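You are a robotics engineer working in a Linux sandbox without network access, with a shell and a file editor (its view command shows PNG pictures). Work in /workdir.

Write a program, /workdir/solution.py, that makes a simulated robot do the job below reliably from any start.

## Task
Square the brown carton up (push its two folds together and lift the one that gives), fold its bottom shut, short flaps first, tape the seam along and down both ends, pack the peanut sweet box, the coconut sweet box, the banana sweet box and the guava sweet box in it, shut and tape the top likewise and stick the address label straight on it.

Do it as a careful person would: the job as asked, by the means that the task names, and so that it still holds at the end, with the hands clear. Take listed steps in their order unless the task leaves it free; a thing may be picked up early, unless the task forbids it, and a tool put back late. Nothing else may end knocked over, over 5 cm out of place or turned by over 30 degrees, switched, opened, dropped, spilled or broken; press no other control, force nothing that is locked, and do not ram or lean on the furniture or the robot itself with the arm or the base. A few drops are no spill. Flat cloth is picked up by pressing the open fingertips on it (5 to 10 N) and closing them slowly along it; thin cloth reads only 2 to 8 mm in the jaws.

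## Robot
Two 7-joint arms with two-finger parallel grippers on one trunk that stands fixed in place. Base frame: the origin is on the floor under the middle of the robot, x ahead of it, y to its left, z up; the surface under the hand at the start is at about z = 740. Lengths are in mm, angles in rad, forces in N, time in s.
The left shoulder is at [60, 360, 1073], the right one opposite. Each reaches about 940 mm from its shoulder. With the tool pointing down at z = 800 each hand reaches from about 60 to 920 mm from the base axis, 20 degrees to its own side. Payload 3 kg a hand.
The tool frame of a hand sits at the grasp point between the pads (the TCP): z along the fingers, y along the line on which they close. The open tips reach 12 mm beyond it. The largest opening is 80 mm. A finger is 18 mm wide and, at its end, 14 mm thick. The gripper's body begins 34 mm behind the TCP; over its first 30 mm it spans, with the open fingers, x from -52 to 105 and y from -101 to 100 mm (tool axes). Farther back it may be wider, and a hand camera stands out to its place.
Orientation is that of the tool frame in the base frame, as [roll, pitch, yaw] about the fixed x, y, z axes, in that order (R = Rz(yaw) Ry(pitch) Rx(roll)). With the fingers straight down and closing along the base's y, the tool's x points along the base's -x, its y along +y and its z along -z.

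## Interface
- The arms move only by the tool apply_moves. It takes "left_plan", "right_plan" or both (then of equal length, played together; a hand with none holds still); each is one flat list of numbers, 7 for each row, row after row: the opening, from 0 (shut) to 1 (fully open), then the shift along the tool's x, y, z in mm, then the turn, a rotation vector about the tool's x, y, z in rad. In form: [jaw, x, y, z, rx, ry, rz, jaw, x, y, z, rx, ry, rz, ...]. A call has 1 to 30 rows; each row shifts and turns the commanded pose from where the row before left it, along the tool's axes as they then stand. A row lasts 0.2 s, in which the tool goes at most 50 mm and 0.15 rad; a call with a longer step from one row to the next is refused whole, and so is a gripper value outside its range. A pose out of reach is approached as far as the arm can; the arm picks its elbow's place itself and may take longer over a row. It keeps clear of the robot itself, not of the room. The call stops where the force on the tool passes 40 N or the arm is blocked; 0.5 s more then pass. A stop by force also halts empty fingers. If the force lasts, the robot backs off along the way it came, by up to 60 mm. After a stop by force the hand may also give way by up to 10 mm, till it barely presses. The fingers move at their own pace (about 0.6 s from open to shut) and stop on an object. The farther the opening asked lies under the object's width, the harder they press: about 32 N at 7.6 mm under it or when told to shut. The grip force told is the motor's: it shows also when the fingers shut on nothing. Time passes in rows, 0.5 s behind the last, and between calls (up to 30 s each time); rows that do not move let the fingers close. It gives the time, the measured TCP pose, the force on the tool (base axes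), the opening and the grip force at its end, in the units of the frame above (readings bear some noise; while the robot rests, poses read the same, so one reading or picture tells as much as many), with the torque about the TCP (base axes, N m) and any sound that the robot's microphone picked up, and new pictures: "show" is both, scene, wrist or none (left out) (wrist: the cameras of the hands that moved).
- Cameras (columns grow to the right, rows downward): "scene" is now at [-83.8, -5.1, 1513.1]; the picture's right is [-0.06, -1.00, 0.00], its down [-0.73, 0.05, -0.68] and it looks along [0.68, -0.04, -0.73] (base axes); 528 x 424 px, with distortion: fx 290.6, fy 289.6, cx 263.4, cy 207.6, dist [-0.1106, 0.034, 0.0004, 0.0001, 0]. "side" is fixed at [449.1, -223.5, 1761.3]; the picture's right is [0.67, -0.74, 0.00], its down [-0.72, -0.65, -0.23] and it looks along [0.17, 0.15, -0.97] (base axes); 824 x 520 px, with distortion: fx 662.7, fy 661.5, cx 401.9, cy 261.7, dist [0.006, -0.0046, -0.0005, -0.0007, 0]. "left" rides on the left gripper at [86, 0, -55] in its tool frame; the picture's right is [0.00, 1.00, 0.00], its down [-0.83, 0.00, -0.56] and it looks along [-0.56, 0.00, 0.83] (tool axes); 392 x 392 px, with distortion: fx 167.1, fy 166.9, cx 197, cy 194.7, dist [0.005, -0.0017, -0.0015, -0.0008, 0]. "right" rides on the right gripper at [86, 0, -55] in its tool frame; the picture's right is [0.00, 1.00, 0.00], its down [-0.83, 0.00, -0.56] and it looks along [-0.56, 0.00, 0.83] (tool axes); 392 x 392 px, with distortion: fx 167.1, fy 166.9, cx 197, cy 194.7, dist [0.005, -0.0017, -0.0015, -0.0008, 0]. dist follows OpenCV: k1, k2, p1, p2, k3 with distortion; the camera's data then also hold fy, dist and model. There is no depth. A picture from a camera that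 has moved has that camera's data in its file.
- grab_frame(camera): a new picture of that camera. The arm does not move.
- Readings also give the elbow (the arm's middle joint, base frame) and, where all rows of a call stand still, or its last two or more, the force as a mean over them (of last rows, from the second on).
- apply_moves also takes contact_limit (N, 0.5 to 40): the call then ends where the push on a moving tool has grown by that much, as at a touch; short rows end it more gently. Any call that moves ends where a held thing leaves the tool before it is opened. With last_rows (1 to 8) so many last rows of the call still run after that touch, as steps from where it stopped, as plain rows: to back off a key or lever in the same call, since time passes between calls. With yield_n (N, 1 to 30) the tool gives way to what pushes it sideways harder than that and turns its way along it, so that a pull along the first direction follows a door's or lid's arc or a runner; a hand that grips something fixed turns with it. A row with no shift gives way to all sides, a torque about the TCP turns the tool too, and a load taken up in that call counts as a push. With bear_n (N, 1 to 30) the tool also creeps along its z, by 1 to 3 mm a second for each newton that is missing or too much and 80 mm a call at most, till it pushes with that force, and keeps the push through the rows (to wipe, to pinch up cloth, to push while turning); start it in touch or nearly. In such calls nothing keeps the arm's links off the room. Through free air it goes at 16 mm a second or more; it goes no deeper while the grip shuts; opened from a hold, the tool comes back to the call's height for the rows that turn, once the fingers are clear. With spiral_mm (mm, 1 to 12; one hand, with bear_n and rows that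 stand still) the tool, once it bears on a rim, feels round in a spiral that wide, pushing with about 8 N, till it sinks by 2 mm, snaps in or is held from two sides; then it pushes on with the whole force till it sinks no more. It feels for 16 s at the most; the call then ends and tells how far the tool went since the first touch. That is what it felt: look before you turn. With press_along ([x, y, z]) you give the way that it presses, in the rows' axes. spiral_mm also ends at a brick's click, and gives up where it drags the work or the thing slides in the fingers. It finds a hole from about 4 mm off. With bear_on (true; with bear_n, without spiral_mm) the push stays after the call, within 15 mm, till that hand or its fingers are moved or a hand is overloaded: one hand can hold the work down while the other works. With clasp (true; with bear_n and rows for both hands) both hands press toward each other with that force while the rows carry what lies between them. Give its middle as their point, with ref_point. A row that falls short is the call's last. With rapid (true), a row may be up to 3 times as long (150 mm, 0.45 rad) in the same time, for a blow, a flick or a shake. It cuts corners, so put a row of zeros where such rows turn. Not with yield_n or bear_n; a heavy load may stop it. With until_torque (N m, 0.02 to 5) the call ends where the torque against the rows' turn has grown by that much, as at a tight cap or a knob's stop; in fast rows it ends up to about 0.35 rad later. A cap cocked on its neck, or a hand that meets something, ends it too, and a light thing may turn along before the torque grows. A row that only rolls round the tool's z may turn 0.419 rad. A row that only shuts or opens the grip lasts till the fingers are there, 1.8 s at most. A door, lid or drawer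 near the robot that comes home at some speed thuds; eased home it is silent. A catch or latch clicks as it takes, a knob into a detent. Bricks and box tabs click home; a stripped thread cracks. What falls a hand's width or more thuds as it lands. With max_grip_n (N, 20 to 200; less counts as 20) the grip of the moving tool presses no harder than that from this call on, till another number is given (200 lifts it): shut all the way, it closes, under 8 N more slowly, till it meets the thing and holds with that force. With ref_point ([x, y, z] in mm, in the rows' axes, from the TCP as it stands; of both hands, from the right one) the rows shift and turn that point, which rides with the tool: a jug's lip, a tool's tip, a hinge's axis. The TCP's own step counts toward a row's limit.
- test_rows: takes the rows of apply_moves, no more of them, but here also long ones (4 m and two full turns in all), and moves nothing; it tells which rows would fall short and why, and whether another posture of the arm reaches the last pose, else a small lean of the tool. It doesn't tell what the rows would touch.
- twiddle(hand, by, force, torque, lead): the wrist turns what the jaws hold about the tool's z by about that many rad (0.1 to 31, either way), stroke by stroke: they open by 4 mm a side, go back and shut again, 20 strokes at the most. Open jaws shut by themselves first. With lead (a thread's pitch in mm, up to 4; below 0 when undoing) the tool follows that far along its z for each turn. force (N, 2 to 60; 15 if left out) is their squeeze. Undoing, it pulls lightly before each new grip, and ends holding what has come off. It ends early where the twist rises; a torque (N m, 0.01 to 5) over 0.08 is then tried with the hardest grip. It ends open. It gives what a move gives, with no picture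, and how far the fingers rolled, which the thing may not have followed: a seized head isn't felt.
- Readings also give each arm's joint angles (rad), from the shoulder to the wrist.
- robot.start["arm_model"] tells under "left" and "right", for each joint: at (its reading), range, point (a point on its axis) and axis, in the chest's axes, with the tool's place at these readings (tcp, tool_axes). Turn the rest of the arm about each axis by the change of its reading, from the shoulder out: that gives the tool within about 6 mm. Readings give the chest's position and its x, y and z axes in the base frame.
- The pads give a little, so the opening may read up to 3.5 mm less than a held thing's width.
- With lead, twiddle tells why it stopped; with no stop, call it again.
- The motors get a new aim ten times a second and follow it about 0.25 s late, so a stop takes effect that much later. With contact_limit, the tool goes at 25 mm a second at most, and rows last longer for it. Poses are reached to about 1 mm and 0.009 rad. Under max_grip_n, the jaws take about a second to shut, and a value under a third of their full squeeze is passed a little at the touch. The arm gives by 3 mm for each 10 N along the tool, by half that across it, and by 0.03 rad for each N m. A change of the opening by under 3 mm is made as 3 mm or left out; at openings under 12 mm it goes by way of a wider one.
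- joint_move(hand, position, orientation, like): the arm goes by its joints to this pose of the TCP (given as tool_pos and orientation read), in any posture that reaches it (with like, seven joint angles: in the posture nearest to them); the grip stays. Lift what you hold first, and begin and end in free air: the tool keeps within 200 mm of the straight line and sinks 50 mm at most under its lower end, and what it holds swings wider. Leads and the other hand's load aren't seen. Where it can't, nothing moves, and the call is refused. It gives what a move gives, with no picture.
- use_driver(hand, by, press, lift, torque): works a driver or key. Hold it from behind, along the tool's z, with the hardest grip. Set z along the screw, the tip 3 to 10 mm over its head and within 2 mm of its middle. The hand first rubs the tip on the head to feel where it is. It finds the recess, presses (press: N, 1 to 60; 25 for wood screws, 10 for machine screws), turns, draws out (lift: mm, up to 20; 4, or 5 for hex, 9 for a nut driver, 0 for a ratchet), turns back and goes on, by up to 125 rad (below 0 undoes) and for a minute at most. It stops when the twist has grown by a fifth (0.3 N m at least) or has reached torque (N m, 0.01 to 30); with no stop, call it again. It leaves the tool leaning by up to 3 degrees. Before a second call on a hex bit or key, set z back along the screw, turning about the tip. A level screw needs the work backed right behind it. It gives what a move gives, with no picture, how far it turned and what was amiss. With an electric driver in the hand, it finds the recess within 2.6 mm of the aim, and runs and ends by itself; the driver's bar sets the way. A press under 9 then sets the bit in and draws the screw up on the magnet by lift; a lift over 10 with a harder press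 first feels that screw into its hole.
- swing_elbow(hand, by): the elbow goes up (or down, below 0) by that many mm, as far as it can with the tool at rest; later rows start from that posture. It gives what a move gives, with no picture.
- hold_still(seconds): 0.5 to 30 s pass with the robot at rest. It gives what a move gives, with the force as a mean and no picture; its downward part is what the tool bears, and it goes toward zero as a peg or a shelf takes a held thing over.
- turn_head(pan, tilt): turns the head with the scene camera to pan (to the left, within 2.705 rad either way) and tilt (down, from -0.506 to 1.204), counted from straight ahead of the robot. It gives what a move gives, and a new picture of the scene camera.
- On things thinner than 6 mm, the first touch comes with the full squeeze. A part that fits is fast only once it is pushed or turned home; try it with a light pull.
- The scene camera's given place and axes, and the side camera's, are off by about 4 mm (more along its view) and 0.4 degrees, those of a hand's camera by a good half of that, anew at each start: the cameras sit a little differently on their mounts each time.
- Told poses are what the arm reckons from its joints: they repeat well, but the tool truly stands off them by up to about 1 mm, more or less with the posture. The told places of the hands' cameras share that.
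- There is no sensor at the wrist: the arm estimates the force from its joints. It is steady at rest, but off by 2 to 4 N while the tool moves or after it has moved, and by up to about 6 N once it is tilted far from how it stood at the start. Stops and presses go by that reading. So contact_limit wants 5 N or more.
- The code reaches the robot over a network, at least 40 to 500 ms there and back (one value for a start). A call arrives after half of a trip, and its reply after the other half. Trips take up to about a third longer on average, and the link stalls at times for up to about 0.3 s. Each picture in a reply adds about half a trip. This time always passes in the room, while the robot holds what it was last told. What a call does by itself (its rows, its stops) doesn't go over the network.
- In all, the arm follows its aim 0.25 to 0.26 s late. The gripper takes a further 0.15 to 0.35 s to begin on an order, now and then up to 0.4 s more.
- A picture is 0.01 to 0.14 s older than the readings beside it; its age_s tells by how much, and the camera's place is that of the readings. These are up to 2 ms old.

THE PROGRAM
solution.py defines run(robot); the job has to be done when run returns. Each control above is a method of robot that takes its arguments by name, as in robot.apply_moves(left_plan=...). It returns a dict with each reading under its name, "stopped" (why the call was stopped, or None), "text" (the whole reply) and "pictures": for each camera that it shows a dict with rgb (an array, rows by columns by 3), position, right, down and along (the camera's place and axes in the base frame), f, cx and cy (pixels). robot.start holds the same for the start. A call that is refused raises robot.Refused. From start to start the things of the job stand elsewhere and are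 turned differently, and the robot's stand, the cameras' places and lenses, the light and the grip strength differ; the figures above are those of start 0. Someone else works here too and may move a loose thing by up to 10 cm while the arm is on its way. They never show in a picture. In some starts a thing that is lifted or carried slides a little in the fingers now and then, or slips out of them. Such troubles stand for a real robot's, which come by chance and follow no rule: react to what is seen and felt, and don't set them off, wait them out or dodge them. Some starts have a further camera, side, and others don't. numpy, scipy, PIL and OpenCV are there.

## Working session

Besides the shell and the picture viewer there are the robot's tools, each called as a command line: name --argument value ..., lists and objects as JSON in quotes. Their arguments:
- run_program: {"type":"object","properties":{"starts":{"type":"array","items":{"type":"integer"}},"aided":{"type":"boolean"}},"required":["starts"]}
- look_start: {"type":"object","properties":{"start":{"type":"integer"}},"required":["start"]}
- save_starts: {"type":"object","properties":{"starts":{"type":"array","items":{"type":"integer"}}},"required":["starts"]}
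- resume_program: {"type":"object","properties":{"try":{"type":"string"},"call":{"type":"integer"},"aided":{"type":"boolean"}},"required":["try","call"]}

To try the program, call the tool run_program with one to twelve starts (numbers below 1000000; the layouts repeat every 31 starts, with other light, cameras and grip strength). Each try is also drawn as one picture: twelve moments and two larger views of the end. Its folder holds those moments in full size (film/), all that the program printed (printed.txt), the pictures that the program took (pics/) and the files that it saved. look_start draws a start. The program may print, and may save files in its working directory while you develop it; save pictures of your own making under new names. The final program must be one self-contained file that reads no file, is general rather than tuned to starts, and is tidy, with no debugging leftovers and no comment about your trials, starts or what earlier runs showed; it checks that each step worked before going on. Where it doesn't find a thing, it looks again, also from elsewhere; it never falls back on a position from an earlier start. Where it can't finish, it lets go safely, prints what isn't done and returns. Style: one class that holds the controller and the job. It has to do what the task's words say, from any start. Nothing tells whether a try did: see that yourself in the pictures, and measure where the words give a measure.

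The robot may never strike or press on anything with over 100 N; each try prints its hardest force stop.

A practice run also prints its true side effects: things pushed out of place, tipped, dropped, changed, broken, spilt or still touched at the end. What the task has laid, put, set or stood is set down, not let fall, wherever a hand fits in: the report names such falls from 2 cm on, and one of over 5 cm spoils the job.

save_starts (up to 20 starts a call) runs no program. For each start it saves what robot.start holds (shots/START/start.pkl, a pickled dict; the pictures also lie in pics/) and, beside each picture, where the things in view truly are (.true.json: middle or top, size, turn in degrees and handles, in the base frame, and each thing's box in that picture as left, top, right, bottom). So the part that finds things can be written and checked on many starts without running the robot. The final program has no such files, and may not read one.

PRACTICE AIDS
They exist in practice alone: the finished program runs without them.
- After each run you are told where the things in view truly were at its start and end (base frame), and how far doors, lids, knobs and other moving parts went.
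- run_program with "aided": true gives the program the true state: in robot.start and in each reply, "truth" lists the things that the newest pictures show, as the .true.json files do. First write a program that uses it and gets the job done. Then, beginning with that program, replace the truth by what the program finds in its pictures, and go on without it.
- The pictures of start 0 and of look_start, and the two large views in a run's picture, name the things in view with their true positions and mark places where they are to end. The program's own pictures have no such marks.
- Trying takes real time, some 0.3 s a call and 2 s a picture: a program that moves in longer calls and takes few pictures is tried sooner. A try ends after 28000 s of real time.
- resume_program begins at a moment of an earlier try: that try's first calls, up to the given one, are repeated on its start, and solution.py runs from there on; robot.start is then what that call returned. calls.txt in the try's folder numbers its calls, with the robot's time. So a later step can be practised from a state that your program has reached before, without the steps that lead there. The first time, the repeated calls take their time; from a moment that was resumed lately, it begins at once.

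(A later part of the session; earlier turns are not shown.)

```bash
        self.handle_mark = self.handle_end()
        self.move(right=way[-1], step=25)

''')
between('e_flaps.py','    def put_gun_back','    def run_tape','''    def put_gun_down(self):
        self.way_back.clear()
        way = self.gun_way()[::-1]
        self.nudge('right', max(0, self.centre[2] + LID + 35 - place(self.held_gun(), ROLLER)[2]) * UP, step=10)
        self.move(right=way[:2], step=25)
        self.move(right=way[2:], step=20, turn=4)
        self.release_gun()

    def return_gun(self):
        """Sees to it that the gun lies where it was first taken from."""
        self.gun = self.find('gun')
        self.slide_gun(self.gun_home)
        self.gun_home = None
        self.park('right')

''')
between('e_flaps.py','            print(stages[-1]','            return self.heard.count','')
sub('e_flaps.py','''        roll((end + 35, 50, -8), (end + 25, -47, -8), step=30)
''','''        roll((end + 35, 50, -8), step=25)
        self.follow_slide()
        roll((end + 25, -47, -8), step=20)
''')
sub('e_flaps.py','''        roll((end + 2, 10, -8), (end - 2, 12, -8), step=3)
''','''        self.follow_slide()
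        roll((end + 2, 10, -8), (end - 2, 12, -8), step=3)
''')
sub('e_flaps.py','''        top += roll((-30, 7 - deeper / 2, -18), (-end, 6, -45))
        away = [at(-end - 26, 10, -45), at(-end, 90, -30)]
''','''        self.follow_slide()
        top += roll((-30, 7 - deeper / 2, -18), (-end, 6, -45))
        away = [at(-end - 24, 10, -42), at(-end + 15, 70, -25)]
''')
sub('e_flaps.py','at(-end - 24, -44, tilt), *away])), -50)','at(-end - 20, -44, tilt), *away])), -50)')
sub('e_flaps.py','roll((-end - 22, -44, tilt))','roll((-end - 19, -44, tilt))')
between('e_flaps.py',"        print('rips'","        return far > 0",'')
between('e_flaps.py','    def tape(',None,'''    def tape(self):
        """Lays a strip over the shut flaps, and another with more pressure if it did not run all the way."""
        for deeper in (0, 2, 3):
            self.park('left')
            self.fetch_gun()
            self.hold_seam()
            self.take_gun()
            laid = self.run_tape(deeper)
            self.park('left')
            self.put_gun_down()
            self.check_carton([90] * 4, 25 if laid else 90)
            if laid:
                return
        raise Trouble('the tape does not come off the gun')

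''')
open('src/f_late.py','w').write('''    # ---------------------------------------------------------------- turning over

    @staticmethod
    def palm(hand, base, quarter, angle, away, clear):
        """The pose in which a hand clasps the carton over base by its long wall, at angle into its first or second quarter turn.

        The fingertips only hold on card while they are nearly square to it.
        """
        start, lean, along, up = ((180, -10, -77, 40), (270, 15, -67, 56))[quarter]
        inward = -SIDE[hand] * Y
        outline = vec(*[(side * (HALF_LENGTH + BOARD), 0, z) for side in (-1, 1) for z in (-LID, LONG_HINGE + FLAP)])
        orientation = spin(Y, start + angle) @ aim(cos(lean) * inward - sin(lean) * UP, UP)
        middle = (clear - (outline @ spin(Y, start + angle).T)[:, 2].min()) * UP
        point = middle + spin(Y, angle) @ (along, 0, up) - inward * (HALF_WIDTH + BOARD + away)
        return base @ pose(point - orientation @ vec(9 * np.sign(lean), 0, 12), orientation)

    def tip_over(self, quarter):
        """Clasps the carton, tips it away from the robot by a quarter turn and sets it down straight at its spot."""
        start, press = vec(*self.centre[:2], heading(self.along)), (-5, -8)[quarter]

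        def palm(hand, angle, away, clear):
            return self.palm(hand, level(*start + (vec(*self.spot, 0) - start) * angle / 90), quarter, angle, away, clear)

        def both(*stages, **options):
            self.move(**{hand: [palm(hand, *stage) for stage in stages] for hand in HANDS}, **options)

        def check_clasp():
            if (self.force('left') - self.force('right'))[1] / 2 < 6:
                raise Trouble('the carton is not between the hands')

        self.move(**{hand: (palm(hand, 0, 30, 70), 0.44) for hand in HANDS})
        both((0, 14, 20), (0, 10, 0))
        both((0, press, 0), step=3)
        check_clasp()
        both(*[(angle, press, 10) for angle in range(0, 91, 10)], step=15, turn=5)
        check_clasp()
        rest = np.clip(8 - min(self.clearance(palm(hand, 90, away, 0), 0.44)[0] for hand in HANDS for away in (press, 12)), 0, 10)
        both((90, press, rest), (90, 4, rest), step=3)
        self.quarters.remove(quarter)
        self.centre, self.along, self.flaps = vec(*self.spot, TABLE + LID), X, None
        both((90, 12, rest), (90, 14, 25), (90, 30, 70))

    def turn_over(self):
        while self.quarters:
            self.tip_over(self.quarters[0])
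        self.park(*HANDS)
        self.check_carton([0, 0, 0, 0], 60)

    def spread_flaps(self):
        """Bends both long flaps outward so that the hands can dip between them."""
        across = np.cross(UP, self.along)

        def push(hand, angle):
            outward = SIDE[hand] * across
            point, normal = on_flap(self.centre + HALF_WIDTH * outward + LONG_HINGE * UP, outward, angle, 56)
            orientation = aim(-cos(25) * UP - sin(25) * outward, outward)
            return pose(point - orientation @ vec(9, 0, 12), orientation)

        self.move(**{hand: [(shift(push(hand, -20), 70 * UP), 0.6), push(hand, -20)] for hand in HANDS})
        self.move(**{hand: [push(hand, angle) for angle in range(-10, 81, 10)] for hand in HANDS}, step=6)
        self.wait(3)
        self.move(**{hand: [push(hand, 60), push(hand, 40), shift(push(hand, 30), 120 * UP)] for hand in HANDS}, step=20)
        self.check_carton([-42, -42, 0, 0], 60)
''')
# ---- pack
s=open('src/g_pack.py').read()
s=s.replace("self.clearance('left', ","self.clearance(").replace("wrap(heading(box[:3, 0]) + vec(0, 180) + 45) - 45","wrist_yaw('left', heading(box[:3, 0]) + vec(0, 180))")
s=re.sub(r" *print\('(slide|press)'.*\n","",s); open('src/g_pack.py','w').write(s.lstrip('\n').join(['\n','']))
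sub('g_pack.py','''                self.move(left=touch, step=3, spare=[name])
                self.move(left=shift(touch, by), step=8, spare=[name])
''','''                self.move(left=shift(touch, 8 * UP), step=5, spare=[name], contact_limit=10)
                self.confirm(name, 'left')
                self.press('left', 7, 15, [name])
                self.nudge('left', by, step=8, spare=[name])
''')
between('g_pack.py',"            if not self.still_there(name","        raise Trouble(f'the {name} sweet box cannot be picked up')",'''            self.confirm(name, 'left')
            self.move(left=grasp.frame, step=5, spare=[name], contact_limit=10)
            self.confirm(name, 'left')
            if abs(self.grip('left', 0, max_grip_n=20, spare=[name]) + 1 - SWEETS[name][1]) > 4:
                raise Trouble(f'the {name} sweet box is not between the fingers')
            self.forget(name)
            self.way_back['left'] = lambda: self.set_down(name, self.places[name], grasp)
            self.nudge('left', 110 * UP, step=25)
            return grasp.pitch
''')
between('g_pack.py','    def set_aside(','    def clear_boxes','''    def set_down(self, name, goal, grasp):
        self.move(left=self.way_to('left', shift(grasp.frame, 60 * UP), height=1000 if 'carton' in self.things else 880), spare=PARTS['carton'])
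        self.move(left=shift(grasp.frame, 12 * UP), step=8)
        self.move(left=grasp.frame, step=3)
        self.way_back.clear()
        self.grip('left', grasp.jaw)
        self.nudge('left', 80 * UP)
        self.note_place(name, goal)

    def set_aside(self, name):
        pitch = self.take_sweet(name, ASIDE_PITCHES, self.free_sweet)
        goal = self.free_place(name, pitch)
        self.set_down(name, goal, self.grasp(name, goal, [pitch]))

''')
sub('g_pack.py','self.persist(self.set_aside, name)','self.set_aside(name)')
between('g_pack.py',"        self.note('down')",None,'''        self.way_back.clear()
        self.grip('left', (width + 12) / 80, spare=PARTS['carton'])
        self.move(left=[at(out, 838), at(40, 862)], step=15, spare=PARTS['carton'])
        self.move(left=(at(40, 1020), (width + 12) / 80), spare=PARTS['carton'])
        middle = (self.centre + end * 50 * self.along)[:2]
        found, match = fit([self.view('left')], self.looks(name)[0], box_shape(SWEETS[name], base + height / 2),
                           [(*middle, heading(self.along))], (8, 8, 8))
        if match < 0.2 or np.linalg.norm(found[:2] - middle) > 40:
            raise Trouble(f'the {name} sweet box is not in the carton')

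    def pack(self, name):
        """Adds a box to one of two piles. The lower boxes are held tilted, so that they reach down to the floor."""
        index = list(SWEETS).index(name)
        base = TABLE + 2 * BOARD + sum(SWEETS[below][2] for below in list(SWEETS)[index % 2:index:2])
        self.note_place('carton', level(*self.centre[:2], heading(self.along)))
        self.needed = footprint(self.places['carton'], 260, 300)
        self.take_sweet(name, [PACKING_PITCH[name]], self.set_aside)
        self.find_carton('right')
        self.note_place('carton', level(*self.centre[:2], heading(self.along)))
        self.put_sweet(name, (1, -1)[index % 2], base)
        self.loose.remove(name)
        self.forget('carton')
''')
sub('g_pack.py',"self.move(left=(at(40, 1020), (width + 12) / 80), spare","self.move(left=at(40, 1020), spare")
open('src/h_label.py','w').write('''
    # ---------------------------------------------------------------- the label

    def take_label(self):
        """Pinches the end of the label that stands over the feeder's edge and draws it off."""
        label = self.find('label')
        ahead = label[:3, 0]
        orientation = aim(cos(35) * ahead - sin(35) * UP, np.cross(UP, ahead))
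        pinch = pose(place(label, (13 - LABEL[0] / 2, 0, 2)) - 12 * orientation[:, 2], orientation)
        self.move(left=self.way_to('left', shift(pinch, 10 * UP - 30 * ahead), 0.3, 950), spare=['label'])
        self.confirm('label', 'left')
        self.move(left=[shift(pinch, -25 * ahead), pinch], step=5, spare=PARTS['label'], contact_limit=10)
        self.confirm('label', 'left')
        if not 0.15 < self.grip('left', 0, max_grip_n=200, spare=PARTS['label']) < 1.5:
            raise Trouble('the label is not between the fingers')
        self.move(left=shift(pinch, -90 * orientation[:, 2]), step=5, spare=PARTS['label'])
        self.nudge('left', 130 * UP, step=25, spare=PARTS['label'])

    def lay_label(self):
        """Lays the label on the left long flap, beside the seam, free end first."""
        self.take_label()
        self.find_carton('right')
        across = np.cross(UP, self.along)
        orientation = aim(cos(38) * self.along - sin(38) * UP, across)

        def at(angle, back=0):
            tips = self.centre + 38 * across + (40 - back - 87 * cos(angle)) * self.along + (LID + 87 * sin(angle)) * UP
            return pose(tips - 12 * orientation[:, 2], orientation)

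        self.move(left=[shift(at(45), 80 * UP), shift(at(45), 15 * UP)])
        self.move(left=[at(angle) for angle in (45, 35, 25, 15, 11)], step=4)
        self.grip('left', 0.12)
        self.move(left=shift(at(11, 30), 8 * UP), step=3)
        self.nudge('left', 100 * UP)

    def find_stuck_label(self):
        """The frame of the label on the carton's top."""
        middle = self.centre + 38 * np.cross(UP, self.along) - 10 * self.along + LID * UP
        (x, y, yaw), match = fit([self.look_at('left', middle, 260)], ['white'], box_shape((*LABEL, 0), middle[2]),
                                 [(*middle[:2], heading(self.along))], (8, 8, 5))
        if match < 0.45 or np.hypot(x - middle[0], y - middle[1]) > 45:
            raise Trouble('the label is not on the carton')
        return level(x, y, yaw, middle[2])

    def press_label(self):
        """Presses the label on along its whole length, and makes sure that it sits straight."""
        label = self.find_stuck_label()
        dabs = [touching(tool(heading(label[:3, 0]), 5), place(label, (along, 0, 0)), UP, 24) for along in (40, 20, 0, -20, -40)]
        self.move(left=[(shift(dabs[0], 70 * UP), 0.3), shift(dabs[0], 12 * UP)])
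        for dab in dabs:
            self.move(left=[shift(dab, 8 * UP), shift(dab, -5 * UP), None, None], step=4)
            self.move(left=shift(dab, 8 * UP))
        self.find_carton()
        skew = wrap(heading(self.find_stuck_label()[:3, 0]) - heading(self.along), 180)
        self.park(*HANDS)
        if abs(skew) > 6:
            print(f'Not done: the label is {abs(skew):.0f} degrees askew.')
''')
open('src/y_run.py','w').write('''
    # ---------------------------------------------------------------- the job

    def steps(self):
        """The job as a list of what is to be done and the function that does it."""
        def shutting(end):
            return [(f'fold the short {end} flaps', self.fold_short_flaps), (f'fold the long {end} flaps', self.fold_long_flaps),
                    (f'tape the {end}', self.tape), (f'put the tape gun back after the {end}', self.return_gun)]

        return [('find the things', self.survey), ('square the carton up', self.square_up), ('stand it bottom up', self.stand_up),
                ('spread the long bottom flaps', self.spread_flaps), *shutting('bottom'),
                ('turn the carton over', self.turn_over), ('spread the long top flaps', self.spread_flaps),
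                *[(f'pack the {name} sweet box', partial(self.pack, name)) for name in SWEETS],
                ('look at the packed carton', self.find_carton), *shutting('top'),
                ('lay the label on', self.lay_label), ('press the label on', self.press_label)]

    def persist(self, step):
        """Does a step; after trouble it lets go, looks anew and tries again. Gives the last trouble, or None."""
        last = None
        for _ in range(TRIES):
            try:
                if last and self.flaps:
                    self.find_carton()
                step()
                return None
            except (Trouble, self.robot.Refused) as trouble:
                last = trouble
            for _ in range(2):
                with suppress(Trouble, self.robot.Refused):
                    self.retreat()
                    break
        return last

    def run(self):
        steps = self.steps()
        for index, (_, step) in enumerate(steps):
            trouble = self.persist(step)
            if trouble:
                print(f'Stopped, because {trouble}.')
                print('Not done: ' + '; '.join(words for words, _ in steps[index:]) + '.')
                return
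''')
sub('a_head.py','from itertools import product\n','from contextlib import suppress\nfrom functools import partial\nfrom itertools import product\n')
sub('a_head.py','TABLE = 740.0\n','TABLE = 740.0\nTRIES = 5\n')
E
grep -n "print(\|self.note(\|still_there\|clearance(hand\|self.match\|self.load\|Slipped\|self.sweets\|gun_note" src/*.py | cut -c1-140; cat src/z_tail.py; grep -n "def \|class " mock.py
```

```text
src/a_head.py:152:def footprint(frame, length, width):
src/c_motion.py:13:        self.load = {hand: np.empty((0, 3)) for hand in HANDS}
src/c_motion.py:42:        points = np.vstack([body, place(frame, finger_points(jaw)), place(frame, self.load[hand])])
src/c_motion.py:105:            least = min(1, self.clearance(hand, self.target[hand], self.jaw[hand], spare)[0] - 1)
src/c_motion.py:106:            distance, name = min(self.clearance(hand, *row, spare) for row in sequence)
src/c_motion.py:122:                raise (Slipped if 'left the tool' in reply['stopped'] else Trouble)(reply['stopped'])
src/c_motion.py:144:        self.load[hand] = np.empty((0, 3))
src/c_motion.py:153:            except Slipped as slip:
src/c_motion.py:154:                print('SLIP', action.__name__, arguments, slip)
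src/d_look.py:111:        self.match = match
src/d_look.py:181:    def still_there(self, name, *hands):
src/d_look.py:186:        print('   still', name, now - before, '%.2f' % match)
src/d_look.py:220:            self.match = match
src/d_square.py:24:            points = np.vstack([footprint(level(x, y, 0), 240, 190), footprint(level(x, y, 0), 190, 250), *palms])
src/d_square.py:34:            points = np.vstack([footprint(shift(flat, -10 * Y), 440, 260), *[low(frame) for _, frame in poses],
src/d_square.py:35:                                *[footprint(level(*at, 0), 260, 240) for a, b in zip(stops, stops[1:]) for at in np.linsp
src/d_square.py:44:        print('spots', self.flat_spot[:2, 3], self.spot, self.room(points), self.room(standing_points), self.in_the_way(s
src/d_square.py:73:        if height < 20: self.still_there('flat', 'right')
src/d_square.py:76:        print('press', self.force('right'))
src/d_square.py:79:        print('slid', self.force('right'))
src/d_square.py:87:            swept = np.vstack([self.reserved, *[footprint(frame, 370, 260) for frame in way[2::2]]])
src/d_square.py:88:            self.needed = np.vstack([swept, footprint(flat, 370, 260)])
src/d_square.py:132:            print(angles[-1], self.force('left'), self.force('right'))
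src/d_square.py:135:        self.still_there('flat', *HANDS)
src/d_square.py:138:        print('squeeze', self.force('left'), self.force('right'))
src/d_square.py:145:        self.note('pressed')
src/d_square.py:153:        self.note('over')
src/d_square.py:161:        print('tube', self.centre, self.tube_yaw, angle, self.match)
src/d_square.py:184:        self.note('lying')
src/d_square.py:187:        print('gap', self.grip('right', 0, max_grip_n=200))
src/d_square.py:189:        self.note('hanging')
src/d_square.py:194:        self.note('above')
src/e_flaps.py:19:        self.note('shorts')
src/e_flaps.py:43:        self.note('holder')
src/e_flaps.py:46:        self.note('left 50')
src/e_flaps.py:48:        self.note('holder out')
src/e_flaps.py:51:        self.note('right 50')
src/e_flaps.py:53:        self.note('both')
src/e_flaps.py:69:        print('hover', self.still_there('gun', 'right'))
src/e_flaps.py:98:        self.gun_note('up')
src/e_flaps.py:111:            print('  feel', height(self.target['right']), height(self.measured('right')), self.force('right')[2] - before
src/e_flaps.py:131:        self.gun_note('down')
src/e_flaps.py:153:            print(stages[-1], np.round(place(self.measured('right') @ np.linalg.inv(self.in_gun), ROLLER) - self.centre -
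src/e_flaps.py:172:        self.note('off')
src/e_flaps.py:173:        print('rips', far, top, near, self.reading['right_grip_force'])
src/f_late.py:27:            self.note('clasped')
src/f_late.py:29:            self.note('tipped')
src/f_late.py:30:            room = min(self.clearance(hand, self.palm(hand, quarter, 90, away, 0), 0.44)[0] for hand in HANDS for away in (
src/f_late.py:50:        self.note('spread')
src/g_pack.py:44:                print('slide', by, ease(touch))
src/g_pack.py:47:                print('press', self.force('left'))
src/g_pack.py:61:            if not self.still_there(name, 'left'):
src/g_pack.py:65:            print('gap', gap)
src/g_pack.py:67:                raise Slipped(f'the {name} sweet box is not between the fingers')
src/g_pack.py:118:        self.note('down'); print(self.measured('left')[:3, 3]); self.sweets()
src/g_pack.py:122:        self.sweets()
src/g_pack.py:133:        self.needed = footprint(self.places['carton'], 260, 300)
src/h_label.py:12:        self.still_there('label', 'left')
src/h_label.py:14:        print('gap', self.grip('left', 0, max_grip_n=200))
src/h_label.py:40:            print('dab', self.force('left'))


def run(robot):
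    CartonPacker(robot).run()
5:class Mock:
6:    class Refused(Exception): pass
7:    def __init__(s, q=None, verbose=True):
10:    def reply(s):
16:    def test_rows(s, **k): return {'text': 'ok'}
17:    def apply_moves(s, **k):
32:    def hold_still(s, seconds): s.t += seconds; return s.reply()
33:    def joint_move(s, hand, position, orientation, like=None):
35:    def grab_frame(s, camera): return s.reply()
36:    def turn_head(s, **k): return s.reply()Traceback (most recent call last):
  File "<stdin>", line 17, in <module>
  File "<string>", line 3, in sub
AssertionError: ('/workdir/src/a_head.py', '        self.load = {hand: np.empty((0, 3)) for hand in HANDS}\n', 0)
```

```bash
cd /workdir; ls; ls -la src src_old; wc -l src/*.py; grep -rl "def sliding_way" /tmp/bash_jobs* 2>/dev/null | head; ls -t /tmp/bash_jobs*/ | head -5
```

```text
__pycache__
aid.py
data.py
dev.py
dry.py
exp
kin.py
last.sh
lay.py
layouts.pkl
laytab.py
lib.py
m4.py
m5.py
mk
mk.sh
mock.py
mont.py
off.py
pic.py
pics
runs
shots
sim.py
simall.sh
solution.py
src
src_old
start0
t1.py
v
vis.py
src:
total 104
drwxr-xr-x  2 agent agent  4096 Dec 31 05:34 .
drwxr-xr-x 11 agent agent  4096 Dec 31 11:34 ..
-rw-r--r--  1 agent agent  7617 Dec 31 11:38 a_head.py
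-rw-r--r--  1 agent agent  6602 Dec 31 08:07 a_see.py
-rw-r--r--  1 agent agent  8486 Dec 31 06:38 c_motion.py
-rw-r--r--  1 agent agent 12729 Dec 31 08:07 d_look.py
-rw-r--r--  1 agent agent 12027 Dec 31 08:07 d_square.py
-rw-r--r--  1 agent agent  9972 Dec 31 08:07 e_flaps.py
-rw-r--r--  1 agent agent  2969 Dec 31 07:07 f_late.py
-rw-r--r--  1 agent agent  8245 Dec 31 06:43 g_pack.py
-rw-r--r--  1 agent agent  2294 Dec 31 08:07 h_label.py
-rw-r--r--  1 agent agent   361 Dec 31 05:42 y_run.py
-rw-r--r--  1 agent agent    48 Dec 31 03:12 z_tail.py

src_old:
total 104
drwxr-xr-x  2 agent agent  4096 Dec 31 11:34 .
drwxr-xr-x 11 agent agent  4096 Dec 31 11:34 ..
-rw-r--r--  1 agent agent  7466 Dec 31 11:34 a_head.py
-rw-r--r--  1 agent agent  6602 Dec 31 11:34 a_see.py
-rw-r--r--  1 agent agent  8486 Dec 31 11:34 c_motion.py
-rw-r--r--  1 agent agent 12729 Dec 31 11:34 d_look.py
-rw-r--r--  1 agent agent 12027 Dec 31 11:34 d_square.py
-rw-r--r--  1 agent agent  9972 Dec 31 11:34 e_flaps.py
-rw-r--r--  1 agent agent  2969 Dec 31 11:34 f_late.py
-rw-r--r--  1 agent agent  8245 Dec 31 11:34 g_pack.py
-rw-r--r--  1 agent agent  2294 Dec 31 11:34 h_label.py
-rw-r--r--  1 agent agent   361 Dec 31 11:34 y_run.py
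-rw-r--r--  1 agent agent    48 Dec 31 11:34 z_tail.py
  199 src/a_head.py
  137 src/a_see.py
  173 src/c_motion.py
  229 src/d_look.py
  198 src/d_square.py
  187 src/e_flaps.py
   54 src/f_late.py
  141 src/g_pack.py
   44 src/h_label.py
    6 src/y_run.py
    4 src/z_tail.py
 1372 total
700e440eca24
```

```bash
cd /workdir; cat /tmp/ed.py; cat mk
```

```text
def sub(f,a,b):
    f='/workdir/src/'+f if '/' not in f else f
    s=open(f).read(); assert s.count(a)==1,(f,a,s.count(a)); open(f,'w').write(s.replace(a,b))
def between(f,a,b,new):
    f='/workdir/src/'+f if '/' not in f else f
    s=open(f).read(); assert s.count(a)==1,(f,a,s.count(a)); i=s.index(a); j=s.index(b,i+1) if b else len(s); open(f,'w').write(s[:i]+new+s[j:])
#!/usr/bin/env python3
"""mk exp.py [runprefix checkpoint]  -> solution.py (dev build);  mk final -> tidy build"""
import sys, glob, pickle, base64, py_compile
src = ''.join(open(f).read() for f in sorted(glob.glob('src/*.py')))
if sys.argv[1] != 'final':
    src += open('dev.py').read() + open('aid.py').read() + open(sys.argv[1]).read()
    import os; src += '\nFROM, UNTIL = %r, %r\n' % (os.environ.get('FROM') or (sys.argv[3] if len(sys.argv) > 3 else None), os.environ.get('UNTIL'))
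    if len(sys.argv) > 2:
        d = glob.glob('runs/%s*' % sys.argv[2])[0]; ck = pickle.load(open(d + '/ck.pkl', 'rb'))
        n, st = ck[sys.argv[3]]
        if len(sys.argv) > 4: n = int(sys.argv[4])
        print('try', d[5:], 'call', n, [l for l in open(d + '/calls.txt') if l.split() and l.split()[0] == str(n)])
        src += '\nCK = %r\n' % base64.b64encode(pickle.dumps((n, st)))
open('solution.py', 'w').write(src); py_compile.compile('solution.py', doraise=True)
```

```bash
ls -la /tmp/bash_jobs*/ /tmp/bash_jobs*/*; ls -la /tmp | head -50; grep -rl "sliding_way" /tmp /workdir 2>/dev/null | head
```

```text
/tmp/bash_jobs.1000/:
total 12
drwx------ 3 agent agent 4096 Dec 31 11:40 .
drwxrwxrwt 6 root  root  4096 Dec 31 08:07 ..
drwx------ 2 agent agent 4096 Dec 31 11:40 5e811370bb61

/tmp/bash_jobs.1000/5e811370bb61:
total 16
drwx------ 2 agent agent 4096 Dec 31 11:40 .
drwx------ 3 agent agent 4096 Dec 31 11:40 ..
-rw-r--r-- 1 agent agent    6 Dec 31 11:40 pid
-rw-r--r-- 1 agent agent    0 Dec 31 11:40 stderr
-rw-r--r-- 1 agent agent    0 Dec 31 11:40 stdout
-rw-r--r-- 1 agent agent  313 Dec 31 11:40 waiter
total 488
drwxrwxrwt  6 root  root    4096 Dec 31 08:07 .
drwxr-xr-x 22 root  root    4096 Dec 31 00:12 ..
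-rw-r--r--  1 agent agent 287536 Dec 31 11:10 .kept.list
-rw-r--r--  1 agent agent   9353 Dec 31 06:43 a.txt
-rw-r--r--  1 agent agent    440 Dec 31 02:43 a0
-rw-r--r--  1 agent agent    450 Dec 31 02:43 a1
-rw-r--r--  1 agent agent    460 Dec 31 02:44 a2
-rw-r--r--  1 agent agent  65364 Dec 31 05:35 all.py
-rw-r--r--  1 agent agent   5050 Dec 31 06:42 b.txt
drwx------  3 agent agent   4096 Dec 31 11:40 bash_jobs.1000
drwxrwx--x  2   643   643   4096 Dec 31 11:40 bash_tool_8776cbda-79c6-4e87-a83a-845e0c6be06d
-rw-r--r--  1 agent agent    374 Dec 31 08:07 ed.py
-rw-r--r--  1 agent agent   1098 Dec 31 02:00 k1.py
drwxr-xr-x  3   643   643   4096 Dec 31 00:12 line_io_timeout_responses
-rw-r--r--  1 agent agent    779 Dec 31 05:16 lt.py
-rw-r--r--  1 agent agent    907 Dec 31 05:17 lt2.py
-rw-r--r--  1 agent agent    290 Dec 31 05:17 m1.py
-rw-r--r--  1 agent agent    742 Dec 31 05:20 m2.py
-rw-r--r--  1 agent agent    650 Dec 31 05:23 m3.py
-rw-r--r--  1 agent agent    665 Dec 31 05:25 m4.py
-rw-r--r--  1 agent agent   1121 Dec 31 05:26 m5.py
-rw-r--r--  1 agent agent    560 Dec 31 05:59 m6.py
drwxr-xr-x  2 agent agent   4096 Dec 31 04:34 mock
-rw-r--r--  1 agent agent    696 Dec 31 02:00 o1.py
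-rw-r--r--  1 agent agent   1557 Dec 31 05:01 t.py
-rw-r--r--  1 agent agent    402 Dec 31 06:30 t1.py
-rw-r--r--  1 agent agent    425 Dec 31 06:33 t2.py
-rw-r--r--  1 agent agent    284 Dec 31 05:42 t20.py
-rw-r--r--  1 agent agent    422 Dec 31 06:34 t3.py
-rw-r--r--  1 agent agent    415 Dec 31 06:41 t4.py
-rw-r--r--  1 agent agent    759 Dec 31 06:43 t5.py
-rw-r--r--  1 agent agent   1229 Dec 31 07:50 t6.py
-rw-r--r--  1 agent agent   1188 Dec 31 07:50 t7.py
-rw-r--r--  1 agent agent    339 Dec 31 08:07 t8.py
```

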